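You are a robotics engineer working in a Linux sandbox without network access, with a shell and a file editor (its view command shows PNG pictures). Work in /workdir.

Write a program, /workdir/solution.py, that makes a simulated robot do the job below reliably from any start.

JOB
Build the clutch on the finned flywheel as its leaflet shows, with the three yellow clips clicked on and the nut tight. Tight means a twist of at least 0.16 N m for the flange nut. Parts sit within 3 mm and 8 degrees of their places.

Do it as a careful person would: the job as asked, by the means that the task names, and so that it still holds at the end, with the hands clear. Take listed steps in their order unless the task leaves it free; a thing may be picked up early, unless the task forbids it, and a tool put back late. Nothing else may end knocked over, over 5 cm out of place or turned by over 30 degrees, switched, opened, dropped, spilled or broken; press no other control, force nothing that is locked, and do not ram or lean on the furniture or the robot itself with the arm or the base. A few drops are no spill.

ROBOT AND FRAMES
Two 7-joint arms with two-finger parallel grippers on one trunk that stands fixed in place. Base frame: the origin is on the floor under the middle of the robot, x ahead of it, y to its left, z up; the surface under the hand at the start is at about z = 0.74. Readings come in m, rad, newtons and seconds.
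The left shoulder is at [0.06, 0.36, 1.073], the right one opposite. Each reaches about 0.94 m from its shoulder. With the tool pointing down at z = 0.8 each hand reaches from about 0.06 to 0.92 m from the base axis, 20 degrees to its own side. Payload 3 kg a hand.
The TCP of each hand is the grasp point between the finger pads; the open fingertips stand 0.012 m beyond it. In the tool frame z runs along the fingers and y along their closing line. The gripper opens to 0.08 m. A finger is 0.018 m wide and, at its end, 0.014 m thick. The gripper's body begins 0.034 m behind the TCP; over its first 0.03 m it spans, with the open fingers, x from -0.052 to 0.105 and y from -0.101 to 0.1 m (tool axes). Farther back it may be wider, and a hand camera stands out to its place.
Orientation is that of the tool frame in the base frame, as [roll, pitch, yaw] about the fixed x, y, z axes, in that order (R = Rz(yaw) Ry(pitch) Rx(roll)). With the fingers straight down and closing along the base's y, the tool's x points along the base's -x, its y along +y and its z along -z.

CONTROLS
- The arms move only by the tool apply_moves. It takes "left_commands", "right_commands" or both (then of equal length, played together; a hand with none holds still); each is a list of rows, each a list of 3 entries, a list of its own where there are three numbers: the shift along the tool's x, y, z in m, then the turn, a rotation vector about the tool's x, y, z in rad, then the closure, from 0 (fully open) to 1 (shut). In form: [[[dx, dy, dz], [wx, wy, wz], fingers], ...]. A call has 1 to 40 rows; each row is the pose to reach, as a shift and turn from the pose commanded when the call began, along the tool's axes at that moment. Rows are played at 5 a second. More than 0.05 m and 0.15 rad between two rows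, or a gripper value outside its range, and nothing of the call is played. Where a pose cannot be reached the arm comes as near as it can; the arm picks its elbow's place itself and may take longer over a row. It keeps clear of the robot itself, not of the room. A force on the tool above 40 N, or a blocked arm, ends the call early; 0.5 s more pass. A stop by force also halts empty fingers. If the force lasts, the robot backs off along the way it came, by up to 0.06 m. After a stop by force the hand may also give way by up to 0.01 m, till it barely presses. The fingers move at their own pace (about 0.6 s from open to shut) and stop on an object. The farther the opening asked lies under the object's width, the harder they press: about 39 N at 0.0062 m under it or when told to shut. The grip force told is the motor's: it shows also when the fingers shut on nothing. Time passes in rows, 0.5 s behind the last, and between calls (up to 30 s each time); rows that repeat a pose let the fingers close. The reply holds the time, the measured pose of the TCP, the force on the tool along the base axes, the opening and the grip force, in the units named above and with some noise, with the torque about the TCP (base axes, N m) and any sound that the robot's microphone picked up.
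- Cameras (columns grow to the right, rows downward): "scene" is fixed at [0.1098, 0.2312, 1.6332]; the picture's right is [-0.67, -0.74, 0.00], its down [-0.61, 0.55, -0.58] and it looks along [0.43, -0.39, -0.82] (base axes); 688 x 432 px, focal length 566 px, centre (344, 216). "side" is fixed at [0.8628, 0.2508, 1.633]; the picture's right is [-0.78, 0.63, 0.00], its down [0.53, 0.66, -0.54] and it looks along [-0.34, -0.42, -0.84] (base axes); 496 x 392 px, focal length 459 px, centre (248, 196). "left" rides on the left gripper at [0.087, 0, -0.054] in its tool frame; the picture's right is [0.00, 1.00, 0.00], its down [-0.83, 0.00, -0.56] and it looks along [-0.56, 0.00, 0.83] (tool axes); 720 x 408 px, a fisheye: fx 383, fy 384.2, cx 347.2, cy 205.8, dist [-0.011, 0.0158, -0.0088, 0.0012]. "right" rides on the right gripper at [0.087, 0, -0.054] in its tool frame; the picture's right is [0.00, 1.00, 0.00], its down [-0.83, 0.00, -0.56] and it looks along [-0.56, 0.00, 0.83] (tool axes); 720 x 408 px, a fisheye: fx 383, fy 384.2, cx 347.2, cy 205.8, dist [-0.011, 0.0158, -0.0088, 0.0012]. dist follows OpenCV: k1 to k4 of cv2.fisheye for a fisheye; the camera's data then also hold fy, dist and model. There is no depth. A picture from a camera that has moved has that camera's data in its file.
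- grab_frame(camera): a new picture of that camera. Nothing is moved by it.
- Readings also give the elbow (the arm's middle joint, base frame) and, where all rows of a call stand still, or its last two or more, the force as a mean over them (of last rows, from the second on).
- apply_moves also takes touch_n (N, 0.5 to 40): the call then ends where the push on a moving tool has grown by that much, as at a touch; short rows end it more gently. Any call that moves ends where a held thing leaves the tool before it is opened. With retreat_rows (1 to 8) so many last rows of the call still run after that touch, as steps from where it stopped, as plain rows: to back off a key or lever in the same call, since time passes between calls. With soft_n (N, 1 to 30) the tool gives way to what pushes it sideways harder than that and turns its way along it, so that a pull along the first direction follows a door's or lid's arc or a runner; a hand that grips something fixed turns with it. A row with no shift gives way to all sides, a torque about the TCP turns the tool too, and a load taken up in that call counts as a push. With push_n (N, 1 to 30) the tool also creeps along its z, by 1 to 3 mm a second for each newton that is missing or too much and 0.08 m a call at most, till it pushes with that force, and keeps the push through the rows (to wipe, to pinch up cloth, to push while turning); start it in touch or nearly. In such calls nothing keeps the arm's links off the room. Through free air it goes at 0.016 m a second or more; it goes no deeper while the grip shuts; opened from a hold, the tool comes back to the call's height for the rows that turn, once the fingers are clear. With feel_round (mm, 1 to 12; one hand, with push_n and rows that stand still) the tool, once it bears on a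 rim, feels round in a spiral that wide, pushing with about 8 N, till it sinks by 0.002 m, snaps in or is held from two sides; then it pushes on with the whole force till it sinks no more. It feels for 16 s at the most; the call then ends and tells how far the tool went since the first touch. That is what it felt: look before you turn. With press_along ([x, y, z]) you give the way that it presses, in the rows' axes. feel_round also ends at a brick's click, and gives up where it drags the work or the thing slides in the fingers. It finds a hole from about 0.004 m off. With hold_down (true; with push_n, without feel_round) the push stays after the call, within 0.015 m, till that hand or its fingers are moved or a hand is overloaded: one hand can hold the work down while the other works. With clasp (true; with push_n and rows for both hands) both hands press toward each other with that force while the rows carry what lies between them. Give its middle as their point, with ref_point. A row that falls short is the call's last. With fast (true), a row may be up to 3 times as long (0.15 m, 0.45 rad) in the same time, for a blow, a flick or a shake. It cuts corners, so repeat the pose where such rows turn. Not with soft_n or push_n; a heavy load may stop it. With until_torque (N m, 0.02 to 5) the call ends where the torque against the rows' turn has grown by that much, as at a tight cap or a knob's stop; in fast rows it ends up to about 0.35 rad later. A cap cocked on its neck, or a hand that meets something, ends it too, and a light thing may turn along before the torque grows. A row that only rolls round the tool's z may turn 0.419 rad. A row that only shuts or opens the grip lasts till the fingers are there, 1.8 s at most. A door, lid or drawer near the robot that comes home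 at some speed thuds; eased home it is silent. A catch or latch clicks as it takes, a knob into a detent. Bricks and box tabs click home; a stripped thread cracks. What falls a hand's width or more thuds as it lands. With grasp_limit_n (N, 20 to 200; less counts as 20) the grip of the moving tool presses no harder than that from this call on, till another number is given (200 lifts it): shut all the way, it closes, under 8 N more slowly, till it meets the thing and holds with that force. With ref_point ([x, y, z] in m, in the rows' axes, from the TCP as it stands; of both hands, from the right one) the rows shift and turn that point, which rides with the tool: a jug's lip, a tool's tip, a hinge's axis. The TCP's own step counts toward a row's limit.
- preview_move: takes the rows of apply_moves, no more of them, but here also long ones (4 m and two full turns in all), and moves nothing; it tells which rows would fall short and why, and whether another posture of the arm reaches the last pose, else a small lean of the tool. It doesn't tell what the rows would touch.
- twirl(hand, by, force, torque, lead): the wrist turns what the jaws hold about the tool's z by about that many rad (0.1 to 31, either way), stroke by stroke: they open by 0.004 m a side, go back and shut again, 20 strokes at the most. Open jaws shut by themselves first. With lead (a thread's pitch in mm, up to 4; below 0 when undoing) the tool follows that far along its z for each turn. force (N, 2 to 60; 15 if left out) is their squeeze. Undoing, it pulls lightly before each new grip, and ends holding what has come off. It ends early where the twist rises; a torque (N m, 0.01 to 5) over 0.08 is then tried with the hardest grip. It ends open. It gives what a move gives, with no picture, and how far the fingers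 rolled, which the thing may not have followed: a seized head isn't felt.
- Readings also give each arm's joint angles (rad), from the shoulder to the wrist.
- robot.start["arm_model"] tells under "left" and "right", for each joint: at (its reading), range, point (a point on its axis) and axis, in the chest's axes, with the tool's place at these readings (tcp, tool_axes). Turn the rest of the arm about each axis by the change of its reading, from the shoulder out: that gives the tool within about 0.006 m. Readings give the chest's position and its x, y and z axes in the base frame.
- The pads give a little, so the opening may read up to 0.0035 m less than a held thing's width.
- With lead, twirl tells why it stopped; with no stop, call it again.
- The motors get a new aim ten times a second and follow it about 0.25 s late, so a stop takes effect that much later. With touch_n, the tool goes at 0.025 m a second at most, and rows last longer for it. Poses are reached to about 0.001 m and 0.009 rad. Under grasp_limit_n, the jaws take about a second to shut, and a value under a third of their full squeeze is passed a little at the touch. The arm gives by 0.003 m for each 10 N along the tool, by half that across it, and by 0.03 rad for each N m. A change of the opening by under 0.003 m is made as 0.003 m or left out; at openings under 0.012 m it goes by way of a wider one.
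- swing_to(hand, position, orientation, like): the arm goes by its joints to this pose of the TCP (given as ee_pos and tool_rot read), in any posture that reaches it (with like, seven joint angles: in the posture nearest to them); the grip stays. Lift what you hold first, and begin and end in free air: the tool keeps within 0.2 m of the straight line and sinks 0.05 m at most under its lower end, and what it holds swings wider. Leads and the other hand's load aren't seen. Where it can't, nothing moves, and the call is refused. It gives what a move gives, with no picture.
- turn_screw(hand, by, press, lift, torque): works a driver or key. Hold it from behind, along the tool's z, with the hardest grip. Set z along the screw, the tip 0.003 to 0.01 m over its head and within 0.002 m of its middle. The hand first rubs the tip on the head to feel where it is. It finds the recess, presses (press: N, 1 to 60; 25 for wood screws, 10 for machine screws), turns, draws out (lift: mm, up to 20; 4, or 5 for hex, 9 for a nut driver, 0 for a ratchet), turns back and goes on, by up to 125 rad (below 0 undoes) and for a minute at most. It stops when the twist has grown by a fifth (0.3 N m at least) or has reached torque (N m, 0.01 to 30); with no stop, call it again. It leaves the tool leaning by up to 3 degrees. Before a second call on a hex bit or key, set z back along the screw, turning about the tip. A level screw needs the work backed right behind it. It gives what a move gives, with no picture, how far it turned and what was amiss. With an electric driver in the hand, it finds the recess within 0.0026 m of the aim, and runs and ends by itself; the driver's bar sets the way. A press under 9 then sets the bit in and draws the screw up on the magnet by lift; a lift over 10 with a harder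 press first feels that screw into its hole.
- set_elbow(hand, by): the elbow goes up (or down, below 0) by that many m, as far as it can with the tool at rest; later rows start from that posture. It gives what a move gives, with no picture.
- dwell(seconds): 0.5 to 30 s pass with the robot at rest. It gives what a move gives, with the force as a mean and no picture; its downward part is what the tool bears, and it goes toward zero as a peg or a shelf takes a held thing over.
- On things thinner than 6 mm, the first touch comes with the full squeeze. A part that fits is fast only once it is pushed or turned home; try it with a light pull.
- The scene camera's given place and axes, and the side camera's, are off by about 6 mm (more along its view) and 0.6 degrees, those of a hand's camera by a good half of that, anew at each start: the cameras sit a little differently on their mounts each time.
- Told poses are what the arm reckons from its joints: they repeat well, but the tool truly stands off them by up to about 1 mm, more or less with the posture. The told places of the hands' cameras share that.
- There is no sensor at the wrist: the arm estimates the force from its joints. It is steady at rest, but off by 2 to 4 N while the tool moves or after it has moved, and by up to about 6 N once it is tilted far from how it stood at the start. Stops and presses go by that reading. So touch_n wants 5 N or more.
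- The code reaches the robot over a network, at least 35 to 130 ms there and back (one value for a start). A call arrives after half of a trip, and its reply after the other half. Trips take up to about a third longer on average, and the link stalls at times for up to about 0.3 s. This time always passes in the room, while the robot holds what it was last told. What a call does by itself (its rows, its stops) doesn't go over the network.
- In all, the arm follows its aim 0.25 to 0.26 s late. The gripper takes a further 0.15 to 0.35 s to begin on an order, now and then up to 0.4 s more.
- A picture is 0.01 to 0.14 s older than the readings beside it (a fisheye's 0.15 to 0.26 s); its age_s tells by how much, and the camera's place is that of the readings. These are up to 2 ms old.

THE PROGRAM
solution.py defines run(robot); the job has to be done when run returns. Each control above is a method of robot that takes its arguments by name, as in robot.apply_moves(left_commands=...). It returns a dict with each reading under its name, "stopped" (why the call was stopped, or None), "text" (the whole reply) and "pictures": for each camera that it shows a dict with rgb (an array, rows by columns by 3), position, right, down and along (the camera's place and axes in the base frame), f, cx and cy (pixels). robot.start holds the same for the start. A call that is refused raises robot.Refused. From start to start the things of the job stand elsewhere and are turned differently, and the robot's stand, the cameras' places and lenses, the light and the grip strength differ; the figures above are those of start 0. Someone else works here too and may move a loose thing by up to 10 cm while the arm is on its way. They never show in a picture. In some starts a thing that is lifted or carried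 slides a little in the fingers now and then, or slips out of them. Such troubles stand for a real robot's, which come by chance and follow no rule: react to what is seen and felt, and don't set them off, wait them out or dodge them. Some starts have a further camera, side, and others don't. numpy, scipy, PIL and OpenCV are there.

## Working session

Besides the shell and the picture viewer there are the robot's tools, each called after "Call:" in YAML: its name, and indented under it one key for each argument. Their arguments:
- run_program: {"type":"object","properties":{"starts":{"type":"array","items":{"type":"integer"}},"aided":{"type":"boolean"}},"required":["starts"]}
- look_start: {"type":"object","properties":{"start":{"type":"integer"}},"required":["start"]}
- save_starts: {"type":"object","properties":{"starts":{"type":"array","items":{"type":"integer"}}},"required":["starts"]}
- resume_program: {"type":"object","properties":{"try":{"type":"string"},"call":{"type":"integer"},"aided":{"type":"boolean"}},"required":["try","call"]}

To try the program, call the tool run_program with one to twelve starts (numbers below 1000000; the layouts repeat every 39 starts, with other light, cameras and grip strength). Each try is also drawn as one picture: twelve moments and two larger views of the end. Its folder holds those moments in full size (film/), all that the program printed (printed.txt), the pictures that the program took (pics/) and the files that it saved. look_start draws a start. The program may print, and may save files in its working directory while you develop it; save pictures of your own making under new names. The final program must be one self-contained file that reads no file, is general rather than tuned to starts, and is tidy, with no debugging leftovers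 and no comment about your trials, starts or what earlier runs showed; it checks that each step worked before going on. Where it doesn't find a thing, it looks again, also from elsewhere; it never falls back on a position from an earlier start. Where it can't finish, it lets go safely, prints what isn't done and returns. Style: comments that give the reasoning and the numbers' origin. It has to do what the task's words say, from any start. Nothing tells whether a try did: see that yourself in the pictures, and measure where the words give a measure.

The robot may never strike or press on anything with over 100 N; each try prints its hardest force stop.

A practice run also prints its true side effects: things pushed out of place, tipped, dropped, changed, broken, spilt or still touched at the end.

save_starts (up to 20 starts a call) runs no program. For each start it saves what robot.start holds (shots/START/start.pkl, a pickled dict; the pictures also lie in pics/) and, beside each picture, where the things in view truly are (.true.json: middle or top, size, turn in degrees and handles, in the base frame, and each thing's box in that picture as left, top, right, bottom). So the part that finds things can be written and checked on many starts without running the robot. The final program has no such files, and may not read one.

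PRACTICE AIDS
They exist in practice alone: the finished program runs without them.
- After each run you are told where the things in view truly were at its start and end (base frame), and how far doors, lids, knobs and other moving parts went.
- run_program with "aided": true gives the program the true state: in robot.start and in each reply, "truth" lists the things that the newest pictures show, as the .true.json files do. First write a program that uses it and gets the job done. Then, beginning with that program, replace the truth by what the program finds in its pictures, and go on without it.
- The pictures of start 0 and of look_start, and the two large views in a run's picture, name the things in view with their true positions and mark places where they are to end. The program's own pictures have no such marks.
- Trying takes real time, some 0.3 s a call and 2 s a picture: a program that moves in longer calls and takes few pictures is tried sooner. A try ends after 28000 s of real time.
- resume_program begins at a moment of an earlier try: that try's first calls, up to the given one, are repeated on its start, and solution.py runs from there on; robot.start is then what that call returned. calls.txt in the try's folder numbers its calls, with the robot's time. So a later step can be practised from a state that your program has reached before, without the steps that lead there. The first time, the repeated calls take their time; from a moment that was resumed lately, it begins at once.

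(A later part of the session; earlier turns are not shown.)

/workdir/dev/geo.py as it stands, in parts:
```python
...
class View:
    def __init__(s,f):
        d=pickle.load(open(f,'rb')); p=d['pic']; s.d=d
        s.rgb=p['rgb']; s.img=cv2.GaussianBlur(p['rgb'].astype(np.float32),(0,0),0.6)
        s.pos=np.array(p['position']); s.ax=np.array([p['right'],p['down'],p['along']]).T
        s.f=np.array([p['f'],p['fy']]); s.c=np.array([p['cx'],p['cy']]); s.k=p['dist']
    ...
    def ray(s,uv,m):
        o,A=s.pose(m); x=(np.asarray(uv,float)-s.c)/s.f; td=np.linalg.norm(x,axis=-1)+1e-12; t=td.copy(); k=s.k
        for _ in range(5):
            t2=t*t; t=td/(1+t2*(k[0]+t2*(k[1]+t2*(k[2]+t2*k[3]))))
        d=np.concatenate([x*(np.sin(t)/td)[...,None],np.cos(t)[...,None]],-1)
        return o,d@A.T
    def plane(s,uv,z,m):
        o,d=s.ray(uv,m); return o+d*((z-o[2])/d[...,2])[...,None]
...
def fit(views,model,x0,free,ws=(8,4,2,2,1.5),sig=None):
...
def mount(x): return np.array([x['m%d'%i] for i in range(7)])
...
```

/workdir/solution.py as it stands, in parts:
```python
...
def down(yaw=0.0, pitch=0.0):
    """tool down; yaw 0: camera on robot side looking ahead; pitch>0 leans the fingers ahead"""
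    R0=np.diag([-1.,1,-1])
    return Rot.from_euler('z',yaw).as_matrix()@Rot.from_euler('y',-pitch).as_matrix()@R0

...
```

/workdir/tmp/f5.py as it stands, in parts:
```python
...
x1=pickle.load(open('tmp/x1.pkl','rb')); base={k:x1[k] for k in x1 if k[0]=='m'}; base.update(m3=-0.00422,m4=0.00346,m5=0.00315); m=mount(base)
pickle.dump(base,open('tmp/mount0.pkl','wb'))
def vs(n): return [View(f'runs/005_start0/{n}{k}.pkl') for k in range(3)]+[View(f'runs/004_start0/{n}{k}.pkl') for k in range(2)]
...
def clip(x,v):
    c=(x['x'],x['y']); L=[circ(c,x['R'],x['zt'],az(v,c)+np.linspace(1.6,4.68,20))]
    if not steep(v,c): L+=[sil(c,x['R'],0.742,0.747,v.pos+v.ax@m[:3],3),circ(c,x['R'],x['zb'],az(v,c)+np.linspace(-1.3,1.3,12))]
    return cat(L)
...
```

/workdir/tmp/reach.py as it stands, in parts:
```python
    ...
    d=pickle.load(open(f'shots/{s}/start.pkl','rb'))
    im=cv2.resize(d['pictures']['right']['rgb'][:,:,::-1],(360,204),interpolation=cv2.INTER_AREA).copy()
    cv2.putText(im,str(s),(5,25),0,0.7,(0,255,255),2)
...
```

View /workdir/tmp/m.png

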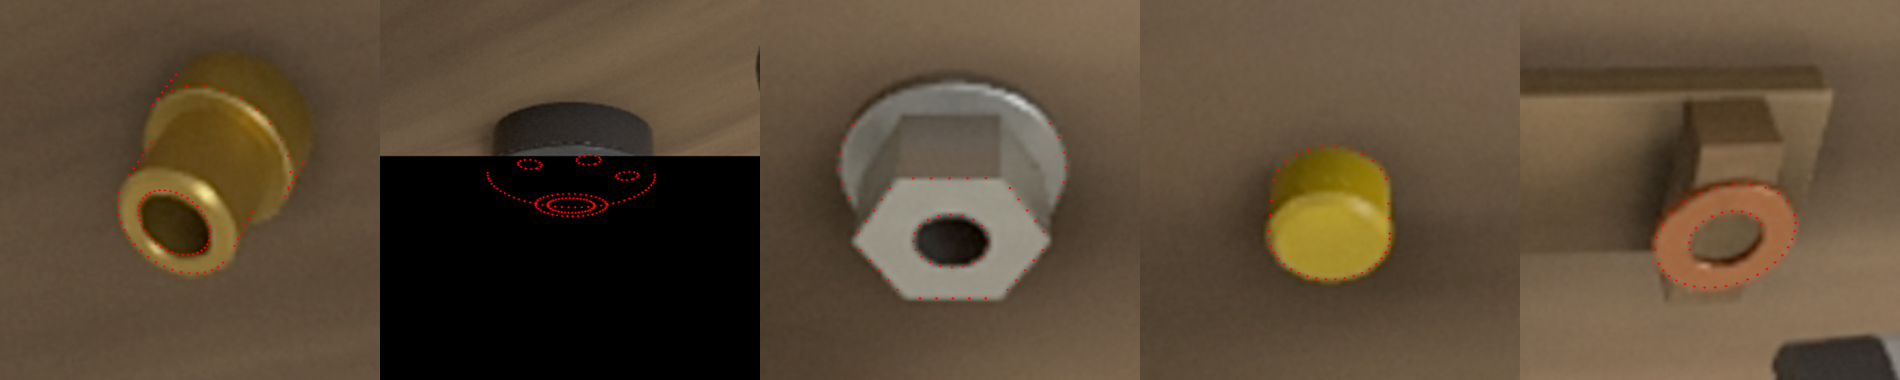

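```bash
cd /workdir; cat > tmp/f6.py <<'E'
import sys; sys.path.insert(0,'dev')
from geo import *
m=mount(pickle.load(open('tmp/mount0.pkl','rb')))
def crop(rgb,x0,y0,w,h,sc):
    M=np.array([[sc,0,-x0*sc],[0,sc,-y0*sc]],float)
    im=cv2.warpAffine(rgb[:,:,::-1],M,(w*sc,h*sc),flags=cv2.INTER_CUBIC); im=(255*(im/255.)**0.5).astype(np.uint8)
    for x in range(x0,x0+w,10):
        cv2.putText(im,str(x),((x-x0)*sc,10),0,0.35,(0,255,255),1)
        for y in range(y0,y0+h,10): cv2.circle(im,((x-x0)*sc,(y-y0)*sc),1,(0,0,255),-1)
    for y in range(y0+10,y0+h,10): cv2.putText(im,str(y),(0,(y-y0)*sc),0,0.35,(0,255,255),1)
    return im
v=View('runs/004_start0/clip1.pkl'); w=View('runs/004_start0/leaf5.pkl')
cv2.imwrite('tmp/m.png',np.vstack([np.hstack([crop(u.rgb,70,300,150,108,5),crop(u.rgb,460,300,150,108,5)]) for u in (View('runs/005_start0/fw09.pkl'),w)]))
d=pickle.load(open('shots/0/start.pkl','rb')); pickle.dump({'pic':d['pictures']['right']},open('tmp/s0.pkl','wb')); v=View('tmp/s0.pkl')
print('table edge',v.plane([[117,5],[140,150],[175,260]],0.74,m)); print('leaflet foot',v.plane([[314,266],[450,264],[579,258]],0.74,m),'far edge',v.plane([[260,350],[620,330]],0.74,m))
a=View('runs/004_start0/leaf0.pkl')
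print(a.plane([[719-200,407-329],[719-584,407-323]],0.74,m))
for uv in ([719-185,407-38],[719-592,407-42]):
    o,dd=a.ray(np.array(uv),m); print([np.round(o+dd*s,3) for s in (0.33,0.36,0.39,0.42)])
E
python3 tmp/f6.py
```

```text
table edge [[ 0.44477039 -0.53609887  0.74      ]
 [ 0.62880715 -0.54384414  0.74      ]
 [ 0.81442272 -0.54273121  0.74      ]]
leaflet foot [[ 0.81960092 -0.32765069  0.74      ]
 [ 0.81925697 -0.12927565  0.74      ]
 [ 0.82065928  0.10094663  0.74      ]] far edge [[ 1.03968623 -0.44283423  0.74      ]
 [ 1.05715373  0.33687225  0.74      ]]
[[ 0.81873849  0.09337976  0.74      ]
 [ 0.81769132 -0.3333316   0.74      ]]
[array([0.887, 0.054, 1.023]), array([0.914, 0.068, 1.019]), array([0.94 , 0.081, 1.015]), array([0.966, 0.095, 1.01 ])]
[array([ 0.873, -0.271,  1.024]), array([ 0.899, -0.287,  1.02 ]), array([ 0.924, -0.303,  1.016]), array([ 0.949, -0.318,  1.012])]
```

View /workdir/tmp/m.png

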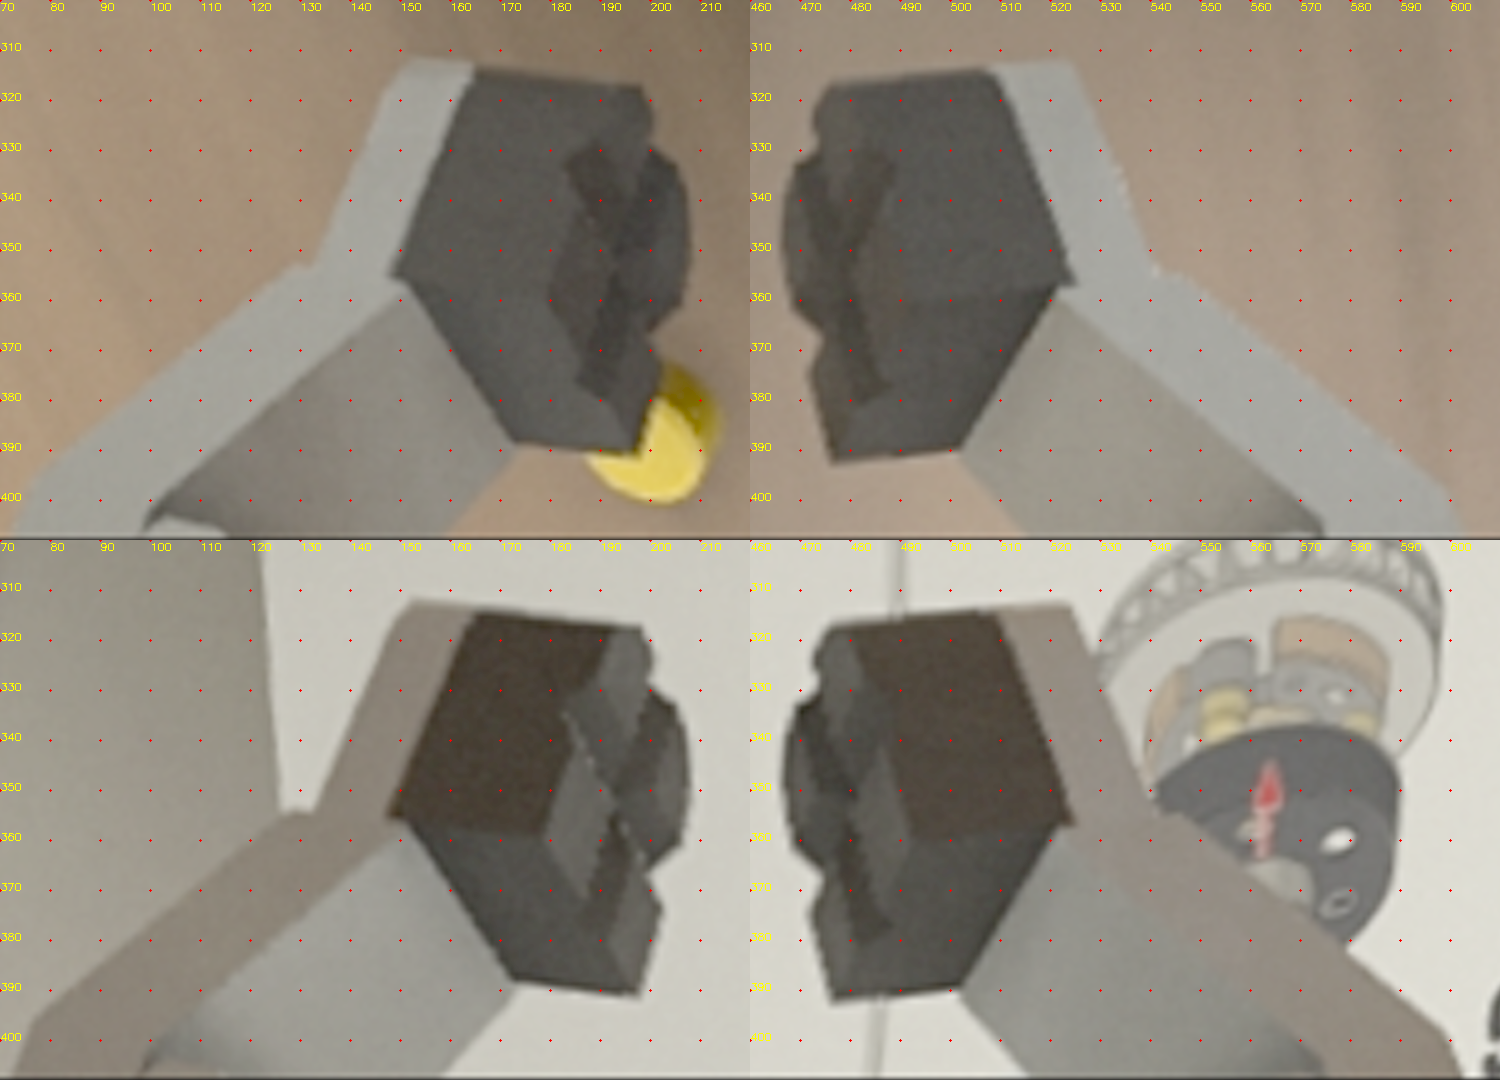

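```bash
cd /workdir; cat > tmp/f7.py <<'E'
import sys; sys.path.insert(0,'dev')
from geo import *
import json,glob
base=pickle.load(open('tmp/mount0.pkl','rb'))
V=[View('runs/005_start0/fw%02d.pkl'%i) for i in range(11)]
def seg(a,b,n=6):
    a=np.array(a);b=np.array(b);t=(b-a)/np.linalg.norm(b-a)
    return a+np.linspace(.15,.85,n)[:,None]*(b-a),np.tile(t,(n,1))
def model(x,v):
    L=[]
    for s in(1,-1):
        h=0.03995
        L+=[seg((.009,s*(h+.002),x['zt']),(.009,s*(h+.0095),x['zt'])),seg((.009,s*(h+x['y1']),.011),(.009,s*(h+x['y1']),-.005)),
            seg((-.009,s*(h+.001),x['zb']),(-.009,s*(h+.008),x['zb'])),seg((.008,s*(h+x['y2']),-.006),(-.009,s*(h+x['y2']),-.006))]
    P=np.vstack([l[0] for l in L]);T=np.vstack([l[1] for l in L])
    return v.d['p']+P@v.d['R'].T,T@v.d['R'].T
p=dict(zt=.012,y1=.0095,zb=-.006,y2=.0085)
x=fit(V,model,{**base,**p},list(p),ws=(5,3,2)); print({k:round(float(x[k]),5) for k in p})
x=fit(V,model,x,list(p)+['m0','m5'],ws=(2,2)); print({k:round(float(x[k]),5) for k in x})
v=V[0]; print('told cam in tool',v.d['R'].T@(v.pos-v.d['p']), np.round(v.d['R'].T@v.ax,4))
print([np.round(v.d['R'].T@(v.pos-v.d['p'])*1000,2) for v in V[:4]])
for s in range(39):
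    th={}
    for f in glob.glob(f'shots/{s}/pics/*.true.json'):
        for t in json.load(open(f))['things']: th[(t['name'],tuple(t['centre']))]=t
    sh=[k[1] for k in th if k[0]=='copper shim' and k[1][2]>0.755]
    dx=round((sh[0][0]-0.595)/0.05)*0.05; dy=round((max(k[1][1] for k in th if k[0]=='copper shim')-0.08)/0.05)*0.05
    out=''
    for (n,c),t in th.items():
        if n in('valve cap','inlet strainer','air chamber'): continue
        x_,y_=c[0]-dx,c[1]-dy
        if x_>0.735: out+=f' {n[-5:]} leaf {0.82-x_:.3f} y{y_:.2f};'
        if y_<-0.43: out+=f' {n[-5:]} edge {y_+0.542:.3f};'
        if y_>0.18: out+=f' {n[-5:]} left {x_:.2f},{y_:.3f};'
    if out: print(s,round(dx,2),round(dy,2),out)
E
python3 tmp/f7.py
```

```text
n 513 med 0.6583904237574774
{'zt': 0.01063, 'y1': 0.00904, 'zb': -0.00423, 'y2': 0.00689}
n 509 med 0.4447654365773694
{'m0': 0.00326, 'm1': -0.00322, 'm2': -0.00116, 'm3': -0.00422, 'm4': 0.00346, 'm5': 0.00311, 'm6': 0.0, 'zt': 0.01061, 'y1': 0.00917, 'zb': -0.00424, 'y2': 0.00667}
told cam in tool [ 0.08629765 -0.00035997 -0.05434627] [[ 5.000e-04 -8.271e-01 -5.620e-01]
 [ 1.000e+00  1.800e-03 -1.700e-03]
 [ 2.500e-03 -5.620e-01  8.272e-01]]
[array([ 86.3 ,  -0.36, -54.35]), array([ 86.48,  -0.18, -53.75]), array([ 86.32,  -0.32, -54.15]), array([ 86.33,  -0.34, -54.12])]
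0 0.0 0.0   clip leaf 0.037 y-0.22;
1 0.0 0.0   shoe leaf 0.073 y0.22;  shoe left 0.75,0.216;  shoe left 0.51,0.212;  clip leaf 0.053 y-0.07; e nut leaf 0.046 y-0.21;
2 0.0 0.0   clip leaf 0.043 y-0.02;  clip edge 0.062;
3 0.0 0.0   shoe leaf 0.080 y0.04;  clip leaf 0.077 y-0.11;  clip edge 0.066;
4 0.0 0.0   bush leaf 0.072 y-0.20;  drum edge 0.111;
5 0.0 0.0   shoe leaf 0.048 y0.19;  shoe left 0.77,0.186;
6 0.0 0.0   shoe leaf 0.073 y0.07;  clip leaf 0.060 y-0.11;
7 0.0 0.0   shoe leaf 0.076 y-0.19;
9 0.05 0.0   shoe left 0.66,0.198;  clip leaf 0.060 y-0.30;
10 0.0 -0.1   clip leaf 0.061 y-0.35;  clip edge 0.081;
11 0.05 -0.05  e nut leaf 0.051 y-0.29;
12 0.05 0.0   shoe leaf 0.072 y0.14;  drum edge 0.091;  clip leaf 0.042 y-0.17;  clip leaf 0.076 y-0.01; e nut leaf 0.070 y-0.23;
13 0.05 0.0   shoe leaf 0.053 y0.03;  shoe left 0.70,0.195;  clip leaf 0.026 y-0.15;  clip edge 0.076;
14 0.05 -0.1   clip leaf 0.024 y-0.33;
15 0.0 0.0   shoe left 0.56,0.212;  clip edge 0.111; e nut leaf 0.057 y-0.10;
16 0.1 0.0   drum leaf 0.047 y-0.41;  clip leaf 0.079 y-0.09;
18 0.1 0.0   shoe leaf 0.054 y-0.16;  shoe leaf 0.059 y0.09;
19 0.0 0.0  wheel leaf 0.069 y0.18;  shoe leaf 0.067 y-0.10;
20 0.0 0.0   clip leaf 0.066 y-0.24;
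21 0.05 0.0  e nut leaf -0.026 y-0.38;
22 0.0 0.0  wheel leaf 0.072 y-0.07;
23 0.05 -0.05   shoe leaf 0.025 y0.14;
24 0.1 0.0   bush leaf 0.047 y-0.12;  drum edge 0.094;  clip leaf 0.063 y-0.23;
25 0.05 -0.05   clip leaf 0.046 y-0.24;
26 0.0 0.0  wheel leaf 0.081 y-0.16;  shoe left 0.71,0.186;
27 0.1 -0.05   bush leaf 0.057 y-0.09;  clip leaf 0.080 y-0.14;
28 0.05 0.0   shoe leaf 0.073 y0.04; e nut leaf 0.047 y-0.05;
29 0.0 0.0   shoe leaf 0.060 y-0.10;  drum leaf 0.063 y-0.40;  clip edge 0.099;
30 0.0 0.0   shoe left 0.65,0.181;
31 0.0 0.0   shoe leaf 0.043 y-0.26;
32 0.0 0.0   shoe left 0.69,0.201;  bush leaf 0.054 y-0.26;  clip leaf 0.042 y-0.22; e nut leaf 0.030 y-0.40;
33 0.0 0.0   bush leaf 0.048 y-0.29; e nut leaf 0.054 y-0.01;
34 0.0 0.0   shoe leaf 0.003 y0.17;  clip leaf 0.043 y-0.06;
35 0.15 -0.05   drum edge 0.096; e nut leaf 0.079 y-0.06;
36 0.1 0.0   clip leaf 0.042 y-0.27; e nut leaf 0.074 y-0.34;
37 0.0 0.0   shoe leaf 0.053 y0.10;  clip leaf 0.048 y-0.35;
38 0.0 0.0   shoe left 0.64,0.216;  clip leaf 0.049 y-0.18;  clip edge 0.111;
```

```bash
cd /workdir; mkdir -p src; cat > src/10_base.py <<'E'
import cv2
import numpy as np
from scipy import fft, ndimage
from scipy.spatial.transform import Rotation

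MM = 0.001
TURN = 2 * np.pi
UP = np.array([0.0, 0.0, 1.0])


class Trouble(Exception):
    """A step did not work out; the text says what was seen or felt."""


# ---------------------------------------------------------------------------
# Frames
# ---------------------------------------------------------------------------

def spin(vector):
    return Rotation.from_rotvec(vector).as_matrix()


def heading(angle):
    return np.array([np.cos(angle), np.sin(angle), 0.0])


def bearing(vector):
    return np.arctan2(vector[1], vector[0])


def wrap(angle, period=TURN):
    return (angle + period / 2) % period - period / 2


def apart(a, b):
    """Distance between two points as seen from above."""
    return np.hypot(a[0] - b[0], a[1] - b[1])


class Pose:
    def __init__(self, pos=(0, 0, 0), axes=np.eye(3)):
        self.pos = np.array(pos, float)
        self.axes = axes

    @classmethod
    def flat(cls, pos, yaw=0.0):
        return cls(pos, spin(yaw * UP))

    def __call__(self, points):
        return np.asarray(points, float) @ self.axes.T + self.pos

    def __matmul__(self, other):
        return Pose(self(other.pos), self.axes @ other.axes)

    def inverse(self):
        return Pose(-self.pos @ self.axes, self.axes.T)

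    def nudged(self, step):
        """Shifted by step[:3] and turned about its own origin by step[3:]."""
        return Pose(self.pos + step[:3], spin(step[3:]) @ self.axes)

    @property
    def yaw(self):
        return bearing(self.axes[:, 0])

    @property
    def tilt(self):
        return np.arccos(np.clip(self.axes[2, 2], -1, 1))


def tool_axes(yaw, lean=0.0):
    """Fingers down. At yaw 0 the camera is on the robot's side and looks ahead.

    A lean turns the tool about its closing line; above 0 it lowers the camera.
    """
    return spin(yaw * UP) @ spin([0, -lean, 0]) @ np.diag([-1.0, 1.0, -1.0])

E
cat > src/20_shapes.py <<'E'

# ---------------------------------------------------------------------------
# The parts. Sizes are in mm, measured in calibrated pictures of the kit; a
# part's origin is in the middle of its underside.
# ---------------------------------------------------------------------------

RING = 25.35            # radius on which the flywheel's pins stand
GUIDE = 1.257           # from a pivot pin anticlockwise to its shoe's guide pin
DISC_TOP = 20.0
PIVOT_TOP = 39.6
COLLAR_TOP = 30.0
SHAFT_TOP = 60.0
STUD_TOP = 72.5
THIRDS = np.arange(3) * TURN / 3


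def arc(radius, z, start=0.0, end=TURN, at=(0, 0), count=None):
    """Points on a level circle, each with the direction in which the edge runs."""
    count = count or int(np.clip(radius * abs(end - start) / 1.5, 8, 60))
    a = start + (np.arange(count) + 0.5) * (end - start) / count
    c, s, o = np.cos(a), np.sin(a), np.zeros(count)
    return np.c_[(at[0] + radius * c) * MM, (at[1] + radius * s) * MM, o + z * MM, -s, c, o]


def line(a, b, count=5):
    a, b = np.array(a, float), np.array(b, float)
    along = (b - a) / np.linalg.norm(b - a)
    points = a + np.linspace(0.15, 0.85, count)[:, None] * (b - a)
    return np.c_[points * MM, np.tile(along, (count, 1))]


def polygon(corners, z, count=5):
    return np.vstack([line((*a[:2], z), (*b[:2], z), count)
                      for a, b in zip(corners, np.roll(corners, 1, axis=0))])


def facing(eye, at=(0, 0)):
    return bearing(eye[:2] / MM - np.asarray(at)[:2])


def near(eye, radius, z, at=(0, 0), half=1.3):
    """The stretch of a circle that is turned toward the eye."""
    a = facing(eye, at)
    return arc(radius, z, a - half, a + half, at)


def far(eye, radius, z, at=(0, 0), half=1.6):
    a = facing(eye, at) + np.pi
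    return arc(radius, z, a - half, a + half, at)


def flanks(eye, radius, low, high, at=(0, 0), count=5):
    """The two outlines of an upright cylinder."""
    half = np.arccos(min(1.0, radius / max(apart(eye / MM, at), 1e-6)))
    feet = [np.asarray(at)[:2] + radius * heading(facing(eye, at) + s * half)[:2] for s in (1, -1)]
    return np.vstack([line((*foot, low), (*foot, high), count) for foot in feet])


def moved(edges, pose):
    return np.c_[pose(edges[:, :3]), edges[:, 3:] @ pose.axes.T]


class Shape:
    """What a part looks like.

    face     edges of its level top face, which look the same from everywhere
    sides    function of the eye: edges that shift with the point of view
    solids   upright cylinders (x, y, radius, low, high) that can hide edges
    period   turn after which it looks the same; 0 for a round part
    """

    def __init__(self, name, face, sides, solids, period=0.0):
        self.name, self.face, self.sides, self.period = name, np.vstack(face), sides, period
        self.solids = np.array(solids, float) * MM
        self.height = self.solids[:, 4].max()
        self.middle = np.append(self.solids[:, :2].mean(axis=0), 0.0)
        self.radius = max(apart(s, self.middle) + s[2] for s in self.solids)

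    def edges(self, eye):
        return np.vstack(self.sides(eye))


def hidden(points, eye, solids):
    """Which of the points lie behind one of the cylinders."""
    ray = eye - points
    x, y, radius, low, high = solids.T[:, :, None]
    rise = np.where(abs(ray[:, 2]) < 1e-6, 1e-6, ray[:, 2])
    ends = np.sort([(low - points[:, 2]) / rise, (high - 0.3 * MM - points[:, 2]) / rise], axis=0)
    first, last = np.maximum(ends[0], 0), np.minimum(ends[1], 1)
    dx, dy = x - points[:, 0], y - points[:, 1]
    s = (dx * ray[:, 0] + dy * ray[:, 1]) / (ray[:, 0] ** 2 + ray[:, 1] ** 2 + 1e-12)
    s = np.clip(s, first, last)
    miss = np.hypot(dx - s * ray[:, 0], dy - s * ray[:, 1])
    # The 0.3 mm keep a cylinder from hiding its own outline.
    return ((first < last) & (miss < radius - 0.3 * MM)).any(axis=0)


PIVOTS = [RING * heading(a)[:2] for a in THIRDS]
GUIDES = [RING * heading(a + GUIDE)[:2] for a in THIRDS]


def flywheel_sides(eye):
    edges = [far(eye, 50, 19.8, half=2.0), near(eye, 50, 0.0, half=1.0),
             near(eye, 12.7, DISC_TOP), far(eye, 12.7, 29.8),
             flanks(eye, 5.85, 36, 59, count=9), flanks(eye, 3.95, 63, 71)]
    for pivot, guide in zip(PIVOTS, GUIDES):
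        edges += [flanks(eye, 3.9, 21, 38, pivot, 8), far(eye, 2.6, PIVOT_TOP, pivot, 1.0)[::2],
                  flanks(eye, 1.85, 23, 30, guide, 3)]
    return edges


FLYWHEEL = Shape(
    "flywheel", [arc(50, 19.8)], flywheel_sides,
    [(0, 0, 50, 0, 19.8), (0, 0, 12.7, 20, 30), (0, 0, 5.9, 30, SHAFT_TOP), (0, 0, 4, 60, STUD_TOP)]
    + [(*p, 3.9, 20, 38.5) for p in PIVOTS] + [(*g, 1.9, 20, 31) for g in GUIDES], TURN / 3)

SHIM_THICK = 1.5
SHIM = Shape(
    "shim", [arc(8.4, SHIM_THICK), arc(4.4, SHIM_THICK)],
    lambda eye: [far(eye, 8.4, SHIM_THICK), near(eye, 8.4, 0), near(eye, 4.4, SHIM_THICK, half=1.5)],
    [(0, 0, 8.4, 0, SHIM_THICK)])

# A shoe's origin is the centre of its curve, which comes to lie on the shaft.
SHOE_TOP = 12.0
SHOE_FACE = [
    arc(4.35, SHOE_TOP, at=PIVOTS[0]), arc(2.95, SHOE_TOP, at=GUIDES[0]),
    arc(8.4, SHOE_TOP, -3.0, 0.0, PIVOTS[0]), arc(16.7, SHOE_TOP, 0.05, 1.45),
    arc(33.8, SHOE_TOP, 0.0, 1.45), arc(36.15, SHOE_TOP, 0.3, 1.45),
    line((*17 * heading(1.53)[:2], SHOE_TOP), (*34 * heading(1.53)[:2], SHOE_TOP), 8),
    polygon([(25.1, 14.3), (19.0, 10.8), (15.5, 20.3)], SHOE_TOP, 4)]
SHOE = Shape(
    "shoe", SHOE_FACE, lambda eye: SHOE_FACE,
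    [(*PIVOTS[0], 8.4, 0, SHOE_TOP)]
    + [(*26.4 * heading(a)[:2], 9.7, 0, SHOE_TOP) for a in (0.35, 0.65, 0.95, 1.25)], TURN)

CLIP_TOP = 8.7
CLIP = Shape(
    "clip", [arc(6.7, CLIP_TOP)],
    lambda eye: [far(eye, 6.85, CLIP_TOP - 0.6), near(eye, 6.85, 0), flanks(eye, 6.85, 0, 8, count=4)],
    [(0, 0, 6.85, 0, CLIP_TOP)])

BUSH_TOP = 32.0
BUSH = Shape(
    "bush", [arc(10.0, BUSH_TOP), arc(6.4, BUSH_TOP)],
    lambda eye: [far(eye, 10.2, BUSH_TOP - 0.7), near(eye, 6.4, BUSH_TOP - 0.5, half=1.5),
                 flanks(eye, 10.3, 15, 31, count=7), flanks(eye, 14, 0, 12), near(eye, 14, 0)],
    [(0, 0, 14, 0, 12.5), (0, 0, 10.3, 12.5, BUSH_TOP)])

DRUM_WEB, DRUM_TOP = 24.5, 38.5
DRUM_HOLES = [arc(5.5, DRUM_WEB, at=27.8 * heading(a), count=10) for a in np.arange(6) * TURN / 6]
DRUM = Shape(
    "drum", [arc(41, DRUM_WEB)] + DRUM_HOLES,
    lambda eye: [far(eye, 41, DRUM_WEB, half=1.8), near(eye, 41, 0, half=1.0), arc(17, DRUM_TOP),
                 near(eye, 11.2, DRUM_TOP, half=1.5)] + DRUM_HOLES,
    [(0, 0, 41, 0, DRUM_WEB), (0, 0, 17, DRUM_WEB, DRUM_TOP)], TURN / 6)

# The nut's x axis is square to a pair of its flats, 19 mm apart.
NUT_TOP = 14.0
NUT_FACE = [polygon([11.0 * heading((k + 0.5) * TURN / 6) for k in range(6)], NUT_TOP), arc(4.2, NUT_TOP)]
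NUT = Shape(
    "nut", NUT_FACE,
    lambda eye: NUT_FACE + [far(eye, 13.4, 2.2, half=1.7), near(eye, 13.4, 0, half=1.2)],
    [(0, 0, 13.4, 0, 2.4), (0, 0, 10.4, 2.4, NUT_TOP)], TURN / 6)


def assembly(seated):
    """The flywheel with these (shape, seat) pairs on it, as one shape."""
    def sides(eye):
        return flywheel_sides(eye) + [moved(shape.edges(seat.inverse()(eye)), seat) for shape, seat in seated]

    solids = [FLYWHEEL.solids] + [
        np.c_[seat(shape.solids[:, :3] * (1, 1, 0))[:, :2], shape.solids[:, 2], shape.solids[:, 3:] + seat.pos[2]]
        for shape, seat in seated]
    whole = Shape("flywheel", [FLYWHEEL.face], sides, np.vstack(solids) / MM, TURN / 3)
    whole.middle, whole.radius = FLYWHEEL.middle, FLYWHEEL.radius
    return whole

E
cat > src/30_vision.py <<'E'

# ---------------------------------------------------------------------------
# Pictures
# ---------------------------------------------------------------------------

TIP = 12 * MM           # the fingertips stand this far beyond the TCP
WIDE = 80 * MM


def box(xs, ys, zs):
    return np.array([(x, y, z) for x in xs for y in ys for z in zs], float) * MM


def camera_pose(picture):
    axes = np.array([picture["right"], picture["down"], picture["along"]]).T
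    return Pose(picture["position"], Rotation.from_matrix(axes).as_matrix())


class View:
    """One picture of a hand's fisheye camera."""

    def __init__(self, hand, picture):
        self.hand, self.opening = hand, hand.opening
        self.tool = camera_pose(picture) @ hand.told_mount.inverse()
        self.focal = np.array([picture["f"], picture.get("fy", picture["f"])])
        self.centre = np.array([picture["cx"], picture["cy"]])
        self.dist = np.append(np.asarray(picture["dist"])[::-1], 1.0)
        # In logarithms an edge is as strong in shade as in light; the 12 grey
        # levels that are added keep the grain of black areas from counting.
        smooth = cv2.GaussianBlur(picture["rgb"].astype(np.float32), (0, 0), 0.7)
        self.image = np.log(smooth + 12)
        self.clear = np.zeros(smooth.shape[:2], np.uint8)
        self.clear[3:-3, 3:-3] = 1
        half = self.opening / 2 / MM
        for s in (1, -1):
            pad = box((-9, 9), (s * half, s * (half + 14)), (-6, 12))
            root = box((-11, 11), (s * (half + 14), s * (half + 27)), (-26,))
            self.cover(self.tool(pad))
            self.cover(self.tool(np.vstack([box((-9, 9), (s * (half + 6), s * (half + 15)), (-5,)), root])))

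    @property
    def camera(self):
        return self.tool @ self.hand.mount

    def project(self, points):
        q = self.camera.inverse()(points)
        r = np.hypot(q[..., 0], q[..., 1]) + 1e-12
        angle = np.arctan2(r, q[..., 2])
        return q[..., :2] * (angle * np.polyval(self.dist, angle ** 2) / r)[..., None] * self.focal + self.centre

    def paint(self, mask, points, value, margin=2):
        """Fill the convex outline of these points in a mask."""
        hull = cv2.convexHull(np.round(self.project(points)).astype(np.int32))
        cv2.fillConvexPoly(mask, hull, value)
        cv2.polylines(mask, [hull], True, value, 2 * margin + 1)

    def cover(self, points):
        """Leave out of all measurements what lies behind these points."""
        self.paint(self.clear, points, 0)

    @staticmethod
    def sample(image, pixels, smooth=cv2.INTER_LINEAR):
        grid = np.atleast_2d(pixels[..., 0]), np.atleast_2d(pixels[..., 1])
        values = cv2.remap(image, *(g.astype(np.float32) for g in grid), smooth)
        return values.reshape(pixels.shape[:-1] + image.shape[2:])

    def shows(self, pixels):
        return self.sample(self.clear, pixels, cv2.INTER_NEAREST) > 0

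    def misses(self, edges, reach):
        """Look across each edge for its image, up to reach pixels either way.

        Returns how far off it lies (NaN where there is none), and by how many
        pixels a shift of the point along the base axes would close that gap.
        """
        points = edges[:, :3]
        pixels = self.project(points)
        slope = np.stack([self.project(points + 1e-5 * e) - pixels for e in np.eye(3)], axis=2) / 1e-5
        along = np.einsum("nij,nj->ni", slope, edges[:, 3:])
        along /= np.linalg.norm(along, axis=1, keepdims=True) + 1e-9
        across = along[:, ::-1] * (1, -1)
        steps = np.arange(-reach - 1, reach + 1.1, 0.5)
        track = pixels[:, None] + steps[:, None] * across[:, None]
        # Three tracks side by side calm the grain.
        profile = sum(self.sample(self.image, track + s * along[:, None], cv2.INTER_CUBIC) for s in (-1, 0, 1)) / 3
        grey = np.exp(profile)
        change = np.linalg.norm(grey[:, 2:] - grey[:, :-2], axis=2) / grey.mean(axis=(1, 2))[:, None]
        before, here, after = change[:, :-2], change[:, 1:-1], change[:, 2:]
        steps = steps[2:-2]
        # Of several edges take a strong and near one; 0.05 is twice the grain.
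        merit = np.where((here >= before) & (here > after) & (here > 0.05),
                         np.minimum(here, 0.3) * np.exp(-(steps / reach) ** 2), 0)
        best = np.arange(len(points)), merit.argmax(axis=1)
        bend = before[best] - 2 * here[best] + after[best]
        gap = steps[best[1]] + 0.25 * (before[best] - after[best]) / np.minimum(bend, -1e-9)
        return np.where(merit[best] > 0, gap, np.nan), np.einsum("ni,nij->nj", across, slope)


def corners(shape, pose):
    """For each cylinder of a part, the points round its two rims."""
    rim = np.array([heading(a) for a in np.arange(16) * TURN / 16])
    return [pose(np.vstack([rim * radius + (x, y, z) for z in (low, high)]))
            for x, y, radius, low, high in shape.solids]


def visible_edges(view, shape, pose, behind=None):
    """The part's edges that this picture can show, in the base frame.

    behind is another (shape, pose) that may hide some of them.
    """
    eye = pose.inverse()(view.camera.pos)
    edges = shape.edges(eye)
    edges = moved(edges[~hidden(edges[:, :3], eye, shape.solids)], pose)
    if behind:
        back = behind[1].inverse()
        edges = edges[~hidden(back(edges[:, :3]), back(view.camera.pos), behind[0].solids)]
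    return edges[view.shows(view.project(edges[:, :3]))] if len(edges) else edges


def solve(rows, gaps, prior, reach):
    """Least squares in which stray edges count little; unknowns are in units of their spread."""
    step = np.zeros(len(prior))
    for scale in (reach, reach / 2, max(reach / 4, 0.5), max(reach / 4, 0.5)):
        # Neighbouring points of an edge err alike, so each counts as good to 1 px.
        weight = 1 / (1 + ((gaps - rows @ step) / scale) ** 2)
        step = np.linalg.solve(rows.T @ (rows * weight[:, None]) + np.eye(len(prior)),
                               rows.T @ (gaps * weight) - prior)
    return step


def spread(shift, height=0.0, tilt=0.0, turn=0.0):
    """How far a pose may be off, in mm and rad, as a matrix in the base axes."""
    return np.diag([shift * MM, shift * MM, height * MM, tilt, tilt, turn])


def match(views, shape, pose, behind=None):
    """The share of the part's edges that the pictures show within a pixel of their place."""
    gaps = [view.misses(edges, 2)[0] for view in views
            if len(edges := visible_edges(view, shape, pose, behind))]
    gaps = np.concatenate(gaps) if gaps else np.zeros(0)
    return np.sum(abs(gaps) < 1) / max(len(gaps), 15)


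def fit(views, shape, pose, doubt, reaches=(5, 3, 2, 2), behind=None):
    """Move a part's pose, within the doubt (see spread), till its edges lie on those pictured."""
    total = np.zeros(6)
    for reach in reaches:
        rows, gaps = [np.zeros((0, 6))], [np.zeros(0)]
        for view in views:
            edges = visible_edges(view, shape, pose, behind)
            if len(edges):
                gap, pull = view.misses(edges, reach)
                found = ~np.isnan(gap)
                rows.append(np.c_[pull, np.cross(edges[:, :3] - pose.pos, pull)][found] @ doubt)
                gaps.append(gap[found])
        step = solve(np.vstack(rows), np.concatenate(gaps), total, reach)
        total += step
        pose = pose.nudged(doubt @ step)
    return pose


def search(view, shape, centre, half, step, least=0.3, most=6):
    """Level poses of a part within half of centre, as (score, pose), best first.

    The picture is redrawn as seen from above at the height of the part's top
    face, where that face has the same outline wherever it lies. Edges are
    compared by direction alone, as glare can make a dark part a bright one.
    """
    size = fft.next_fast_len(int(2 * (half + shape.radius) / step) + 4)
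    offsets = (np.arange(size) - size // 2) * step
    x, y = np.meshgrid(centre[0] + offsets, centre[1] + offsets, indexing="ij")
    pixels = view.project(np.stack([x, y, np.full_like(x, centre[2] + shape.face[0, 2])], axis=-1))
    above = cv2.GaussianBlur(view.sample(view.image, pixels), (0, 0), 0.8)
    slope = cv2.Sobel(above, -1, 0, 1, scale=1 / 8) + 1j * cv2.Sobel(above, -1, 1, 0, scale=1 / 8)
    field = (slope ** 2).sum(axis=2)      # squaring makes opposite directions equal
    field *= ndimage.binary_erosion(view.shows(pixels), iterations=2) / (abs(field) + 0.04 ** 2)
    spectrum = fft.fft2(field.astype(np.complex64))
    turns = max(1, int(shape.period * shape.radius / (2.5 * step)))
    best, best_yaw = np.zeros((size, size)), np.zeros((size, size))
    for yaw in np.arange(turns) * shape.period / turns:
        edges = moved(shape.face - np.r_[shape.middle, 0, 0, 0], Pose.flat((0, 0, 0), yaw))
        pattern = np.zeros((size, size), np.complex64)
        np.add.at(pattern, tuple(np.round(edges[:, :2].T / step).astype(int)), -(edges[:, 3] + 1j * edges[:, 4]) ** 2)
        score = fft.ifft2(spectrum * fft.fft2(pattern).conj()).real / len(edges)
        best_yaw[score > best] = yaw
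        best = np.maximum(best, score)
    best[np.maximum(abs(x - centre[0]), abs(y - centre[1])) > half] = 0
    peaks = np.argwhere((best > least) & (best == ndimage.maximum_filter(best, int(shape.radius / step) | 1)))
    peaks = sorted(map(tuple, peaks), key=lambda p: -best[p])[:most]
    return [(best[p], Pose.flat((x[p], y[p], centre[2]), best_yaw[p]) @ Pose(-shape.middle)) for p in peaks]


def turn_to_match(views, shape, pose, behind=None):
    """Try a round part's turn in steps of 2 degrees, for its pins or holes."""
    tries = [Pose.flat(pose.pos, yaw) for yaw in np.arange(0, shape.period, np.radians(2))]
    return max(tries, key=lambda p: match(views, shape, p, behind))


def pad_edges(view):
    """Straight edges of the black finger pads: a target fixed to the tool (mm, as pictured)."""
    half, edges = view.opening / 2 / MM, []
    for s in (1, -1):
        edges += [line((9, s * (half + 2), 10.6), (9, s * (half + 9.5), 10.6)),
                  line((9, s * (half + 9.15), 10), (9, s * (half + 9.15), -4)),
                  line((-9, s * (half + 1), -4.25), (-9, s * (half + 8), -4.25))]
    return moved(np.vstack(edges), view.tool)


def calibrate(hand, views, shape=None, pose=None, reaches=(6, 4, 3, 2, 2)):
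    """Correct the place of a hand's camera on its mount.

    The finger pads fix it near the TCP. A part that was pictured from several
    sides also fixes its aim; that part's pose is found along with it.
    """
    # The mount is off by some 3 mm and 0.35 degrees; told poses, by 0.2 mm between nearby postures.
    scale = np.r_[[3 * MM] * 3, [0.006] * 3, np.diag(spread(10, 3, 0, 0.1)), [0.2 * MM] * 3 * len(views)]
    total = np.zeros(len(scale))
    total[:6] = np.r_[hand.mount.pos - hand.told_mount.pos,
                      Rotation.from_matrix(hand.mount.axes @ hand.told_mount.axes.T).as_rotvec()] / scale[:6]
    for reach in reaches:
        rows, gaps = [], []
        for i, view in enumerate(views):
            own = slice(12 + 3 * i, 15 + 3 * i)
            targets = [(pad_edges(view), None)]
            if shape:
                here = Pose(pose.pos + (total * scale)[own], pose.axes)
                targets.append((visible_edges(view, shape, here), here))
            for edges, here in targets:
                if not len(edges):
                    continue
                gap, pull = view.misses(edges, reach)
                row = np.zeros((len(gap), len(scale)))
                row[:, :3] = -pull @ view.tool.axes
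                row[:, 3:6] = -np.cross(edges[:, :3] - view.camera.pos, pull) @ view.tool.axes
                if here:
                    row[:, 6:12] = np.c_[pull, np.cross(edges[:, :3] - here.pos, pull)]
                    row[:, own] = pull
                rows.append(row[~np.isnan(gap)] * scale)
                gaps.append(gap[~np.isnan(gap)])
        step = solve(np.vstack(rows), np.concatenate(gaps), total, reach)
        total += step
        hand.mount = hand.mount.nudged((step * scale)[:6])
        if shape:
            pose = pose.nudged((step * scale)[6:12])
    return pose

E
cat > src/40_hand.py <<'E'

# ---------------------------------------------------------------------------
# The arms
# ---------------------------------------------------------------------------

class Hand:
    def __init__(self, robot, side):
        self.robot, self.side = robot, side
        self.out = 1 if side == "left" else -1          # the way along y to its own side
        start = robot.start
        self.model = {k: np.array(v) for k, v in start["arm_model"][side].items()}
        self.chest = Pose(start["chest position"], np.array(start["chest axes"]).T)
        self.shoulder = self.chest(self.model["point"][0])
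        self.read(start)
        self.told_mount = self.mount = self.pose.inverse() @ camera_pose(start["pictures"][side])
        self.yaw, self.lean = bearing(self.pose.axes[:, 1]) - np.pi / 2, 0.0
        self.closure = float(np.clip(1 - self.opening / WIDE, 0, 1))

    def read(self, reply):
        mine = lambda name: np.array(reply[f"{self.side}_{name}"], float)
        self.pose = Pose(mine("ee_pos"), Rotation.from_euler("xyz", mine("tool_rot")).as_matrix())
        self.opening, self.squeeze = float(mine("opening")), float(mine("grasp_force"))
        self.force, self.torque = mine("contact_force"), mine("torque")
        self.joints, self.elbow = mine("joint angles"), mine("elbow")
        self.stopped, self.text = reply["stopped"], reply["text"]

    @property
    def pos(self):
        return self.pose.pos

    def look(self):
        return View(self, self.robot.grab_frame(camera=self.side)["pictures"][self.side])

    def play(self, rows, **options):
        rows = [[[float(v) for v in shift], [float(v) for v in turn], self.closure] for shift, turn in rows]
        self.read(self.robot.apply_moves(**{f"{self.side}_commands": rows}, **options))

    def move(self, pos, yaw=None, lean=None, pace=0.035, rest=2, **options):
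        """Go straight to a pose; pace is the mean length of a row. False if it was stopped.

        The rows at rest let the arm settle, as a picture is up to 0.26 s old.
        """
        yaw, lean = self.yaw if yaw is None else yaw, self.lean if lean is None else lean
        start, yaw0, lean0 = self.pose, self.yaw, self.lean
        # What the tool stands off its nominal attitude is taken out on the way.
        slack = Rotation.from_matrix(tool_axes(yaw0, lean0).T @ start.axes).as_rotvec()
        angle = abs(yaw - yaw0) + abs(lean - lean0) + np.linalg.norm(slack)
        count = int(max(1, np.ceil(np.linalg.norm(pos - start.pos) / pace), np.ceil(angle / 0.11)))
        if count > 36 or abs(yaw - yaw0) > 3.0:
            return (self.move((start.pos + pos) / 2, (yaw0 + yaw) / 2, (lean0 + lean) / 2, pace, 0, **options)
                    and self.move(pos, yaw, lean, pace, rest, **options))
        rows = []
        for i in range(1, count + 1):
            s = i / count - 0.3 * np.sin(TURN * i / count) / TURN       # eases in and out
            axes = tool_axes(yaw0 + s * (yaw - yaw0), lean0 + s * (lean - lean0)) @ spin((1 - s) * slack)
            rows.append((s * (pos - start.pos) @ start.axes, Rotation.from_matrix(start.axes.T @ axes).as_rotvec()))
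        self.play(rows + rows[-1:] * rest, **options)
        self.yaw, self.lean = yaw, lean
        if self.stopped:
            self.take_attitude()
        return not self.stopped

    def take_attitude(self):
        """Take yaw and lean from the readings, after a call that turned the tool by itself."""
        ahead = bearing(self.pose.axes[:, 1]) - np.pi / 2
        self.yaw = self.wound(ahead, self.pos)
        self.lean = np.arcsin(self.pose.axes[:, 2] @ heading(ahead))

    def wound(self, yaw, pos):
        """The yaw, give or take whole turns, that lies in the last joint's range."""
        middle = bearing(pos - self.shoulder) + self.out * self.model["range"][6].mean()
        return middle + wrap(yaw - middle)

    def set_jaws(self, opening, **options):
        self.closure = float(np.clip(1 - opening / WIDE, 0, 1))
        self.play([(np.zeros(3), np.zeros(3))] * 3, **options)

E
cat > dev/draw.py <<'E'
def dev_draw(view,items,centre=None,half=110,sc=3,tag=''):
    rgb=np.clip(np.exp(view.image)-12,0,255)
    im=(255*(rgb[:,:,::-1]/255.)**0.7).astype(np.uint8)
    if centre is None: x0=y0=0; W,H=im.shape[1]*sc,im.shape[0]*sc
    else:
        u=view.project(np.array([centre]))[0]; x0,y0=int(u[0]-half),int(u[1]-half); W=H=2*half*sc
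    im=cv2.warpAffine(im,np.array([[sc,0,-x0*sc],[0,sc,-y0*sc]],float),(int(W),int(H)),flags=cv2.INTER_CUBIC)
    for it in items:
        e=it if isinstance(it,np.ndarray) else visible_edges(view,*it)
        if not len(e): continue
        g=view.misses(e,2)[0]
        for q,gg in zip(view.project(e[:,:3]),g):
            cv2.circle(im,(int(round((q[0]-x0)*sc*16)),int(round((q[1]-y0)*sc*16))),16,(0,255,0) if abs(gg)<1 else (0,0,255),-1,cv2.LINE_AA,4)
    cv2.putText(im,tag,(3,14),0,0.5,(0,255,255),1)
    return im
def dev_sheet(path,ims,cols):
    ims=list(ims)
    while len(ims)%cols: ims.append(np.zeros_like(ims[0]))
    cv2.imwrite(path,np.vstack([np.hstack(ims[i:i+cols]) for i in range(0,len(ims),cols)]))
E
cat > dev/exp3.py <<'E'
import pickle
N=[0]
def snap(h,tag):
    pic=h.robot.grab_frame(camera=h.side)["pictures"][h.side]
    pickle.dump(dict(pic=pic,opening=h.opening,told=(h.told_mount.pos,h.told_mount.axes),side=h.side,pos=h.pos,axes=h.pose.axes),open(f'v{N[0]:03d}_{tag}.pkl','wb')); N[0]+=1
    return View(h,pic)
def say(h,tag): print(tag,np.round(h.pos*1000,1),'open %.1f sq %.0f'%(h.opening*1000,h.squeeze),h.force,h.torque,h.stopped, [l for l in h.text.split('\n') if 'sound' in l or 'heard' in l])
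def exact(h,pos,n=3):
    for i in range(n):
        e=pos-h.pos
        if np.linalg.norm(e)<0.00025: break
        h.move(pos,rest=1); print('   exact',np.round(e*1000,1),'->',np.round((pos-h.pos)*1000,1))
def run(robot):
    np.set_printoptions(suppress=True,linewidth=200)
    L=Hand(robot,'left'); A=Hand(robot,'right')
    L.move(np.array([0.40,0.42,1.08]))
    T=0.74
    fw=Pose.flat((0.431,-0.136,T),np.radians(-10))
    A.move(np.array([0.45,-0.14,0.9]))
    vs=[]
    for yaw,z in ((-0.9,0.84),(0,0.9),(0.5,0.84),(1.6,0.84),(2.6,0.86)):
        A.move(np.array([0.431,-0.136,z])+0.015*heading(yaw),yaw); vs.append(snap(A,'cal'))
    calibrate(A,vs[:1],reaches=(14,10,6,4,2)); print(np.round((A.mount.pos-A.told_mount.pos)*1000,2))
    fw=calibrate(A,vs,FLYWHEEL,fw); print(np.round((A.mount.pos-A.told_mount.pos)*1000,2),fw.pos,np.degrees(fw.yaw),match(vs,FLYWHEEL,fw))
    print(A.joints,A.elbow); A.read(robot.set_elbow(hand='right',by=0.1)); print(A.joints,A.elbow,A.pos,A.text[:200])
    A.move(np.array([0.45,-0.14,0.86]),0)
    seated=[]
    for k,(c,yaw,tipz,off) in enumerate((((0.595,0.086,0.755),0,-0.002,0),((0.594,0.010,0.746),np.pi/2,None,0.002))):
        c=np.array(c)
        A.set_jaws(0.03)
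        A.move(np.array([c[0],c[1],0.86]),yaw)
        A.move(c+[0,0,0.06]+0.03*heading(yaw)); v1=snap(A,'shimhi')
        A.move(c+[0,0,0.03]); v2=snap(A,'shimlo')
        s=search(v2,SHIM,c,0.01,0.0004); print([(round(a,2),p.pos) for a,p in s])
        p=fit([v1,v2],SHIM,s[0][1],spread(3,3,0.1)); print('shim',p.pos,p.tilt,match([v1,v2],SHIM,p))
        g=p.pos+off*heading(yaw)
        A.move(g+[0,0,TIP+0.004]); exact(A,g+[0,0,TIP+0.004])
        if tipz is None:
            A.move(g+[0,0,TIP-0.004],pace=0.001,touch_n=5); say(A,'touch')
        else: A.move(g+[0,0,TIP+tipz]); say(A,'down')
        A.set_jaws(0.0); say(A,'closed'); v=snap(A,'shimgrip')
        p0=fit([v],SHIM,p,spread(1,0.5,0.02)); held0=v.tool.inverse()@p0; print('at grip',np.round(held0.pos*1000,2),match([v],SHIM,p0))
        A.move(A.pos+[0,0,0.03],pace=0.01); say(A,'lifted'); v=snap(A,'shimheld')
        p1=fit([v],SHIM,v.tool@held0,spread(1,0.5,0.05)); held=v.tool.inverse()@p1; print('held',np.round(held.pos*1000,2),p1.tilt,match([v],SHIM,p1))
        if A.opening<0.005: A.set_jaws(0.03); A.move(np.array([c[0],c[1],0.86])); continue
        A.move(np.array([c[0],c[1],0.84]))
        a=fw.yaw+THIRDS[k]; pin=fw(np.r_[PIVOTS[k],PIVOT_TOP]*MM)
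        yaw=A.wound(a+np.pi,pin) if k else A.wound(a+0.45,pin)
        A.move(np.array([pin[0],pin[1],0.84]),yaw)
        A.move(pin+[0,0,0.012]-tool_axes(yaw)@held.pos); v=snap(A,'shimover')
        p1=fit([v],SHIM,v.tool@held,spread(1,0.5,0.05)); held=v.tool.inverse()@p1; print('held',np.round(held.pos*1000,2),p1.tilt,match([v],SHIM,p1))
        f=fit([v],FLYWHEEL,fw,spread(2,1,0,0.03),behind=(SHIM,p1)); print('fw',f.pos,np.degrees(f.yaw),match([v],FLYWHEEL,f,(SHIM,p1)))
        pin=f(np.r_[PIVOTS[k],PIVOT_TOP]*MM); g=pin-A.pose.axes@held.pos
        A.move(g+[0,0,0.003]); exact(A,g+[0,0,0.003])
        A.move(np.array([g[0],g[1],T+0.033+TIP]),pace=0.002,touch_n=5); say(A,'on pin'); print(np.round((A.pos-g)*1000,1)); snap(A,'shimon')
        A.set_jaws(0.024); say(A,'released')
        A.move(A.pos+[0,0,0.03]); v=snap(A,'shimafter')
        p=fit([v],SHIM,Pose(f(np.r_[PIVOTS[k],DISC_TOP]*MM)),spread(0.3,3),behind=(FLYWHEEL,f)); print('seated',np.round(f.inverse()(p.pos)*1000,1),match([v],SHIM,p,(FLYWHEEL,f)))
        A.move(A.pos*[1,1,0]+[0,0,0.86])
    print(A.text)
E
cat > dev/build.sh <<'E'
#!/bin/bash
# build.sh extra.py ... : core + extras -> solution.py
cd /workdir; cat src/[1-8]*.py "$@" > solution.py; python3 -m py_compile solution.py
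E
chmod +x dev/build.sh; dev/build.sh dev/exp3.py
```

```text
(no output)
```

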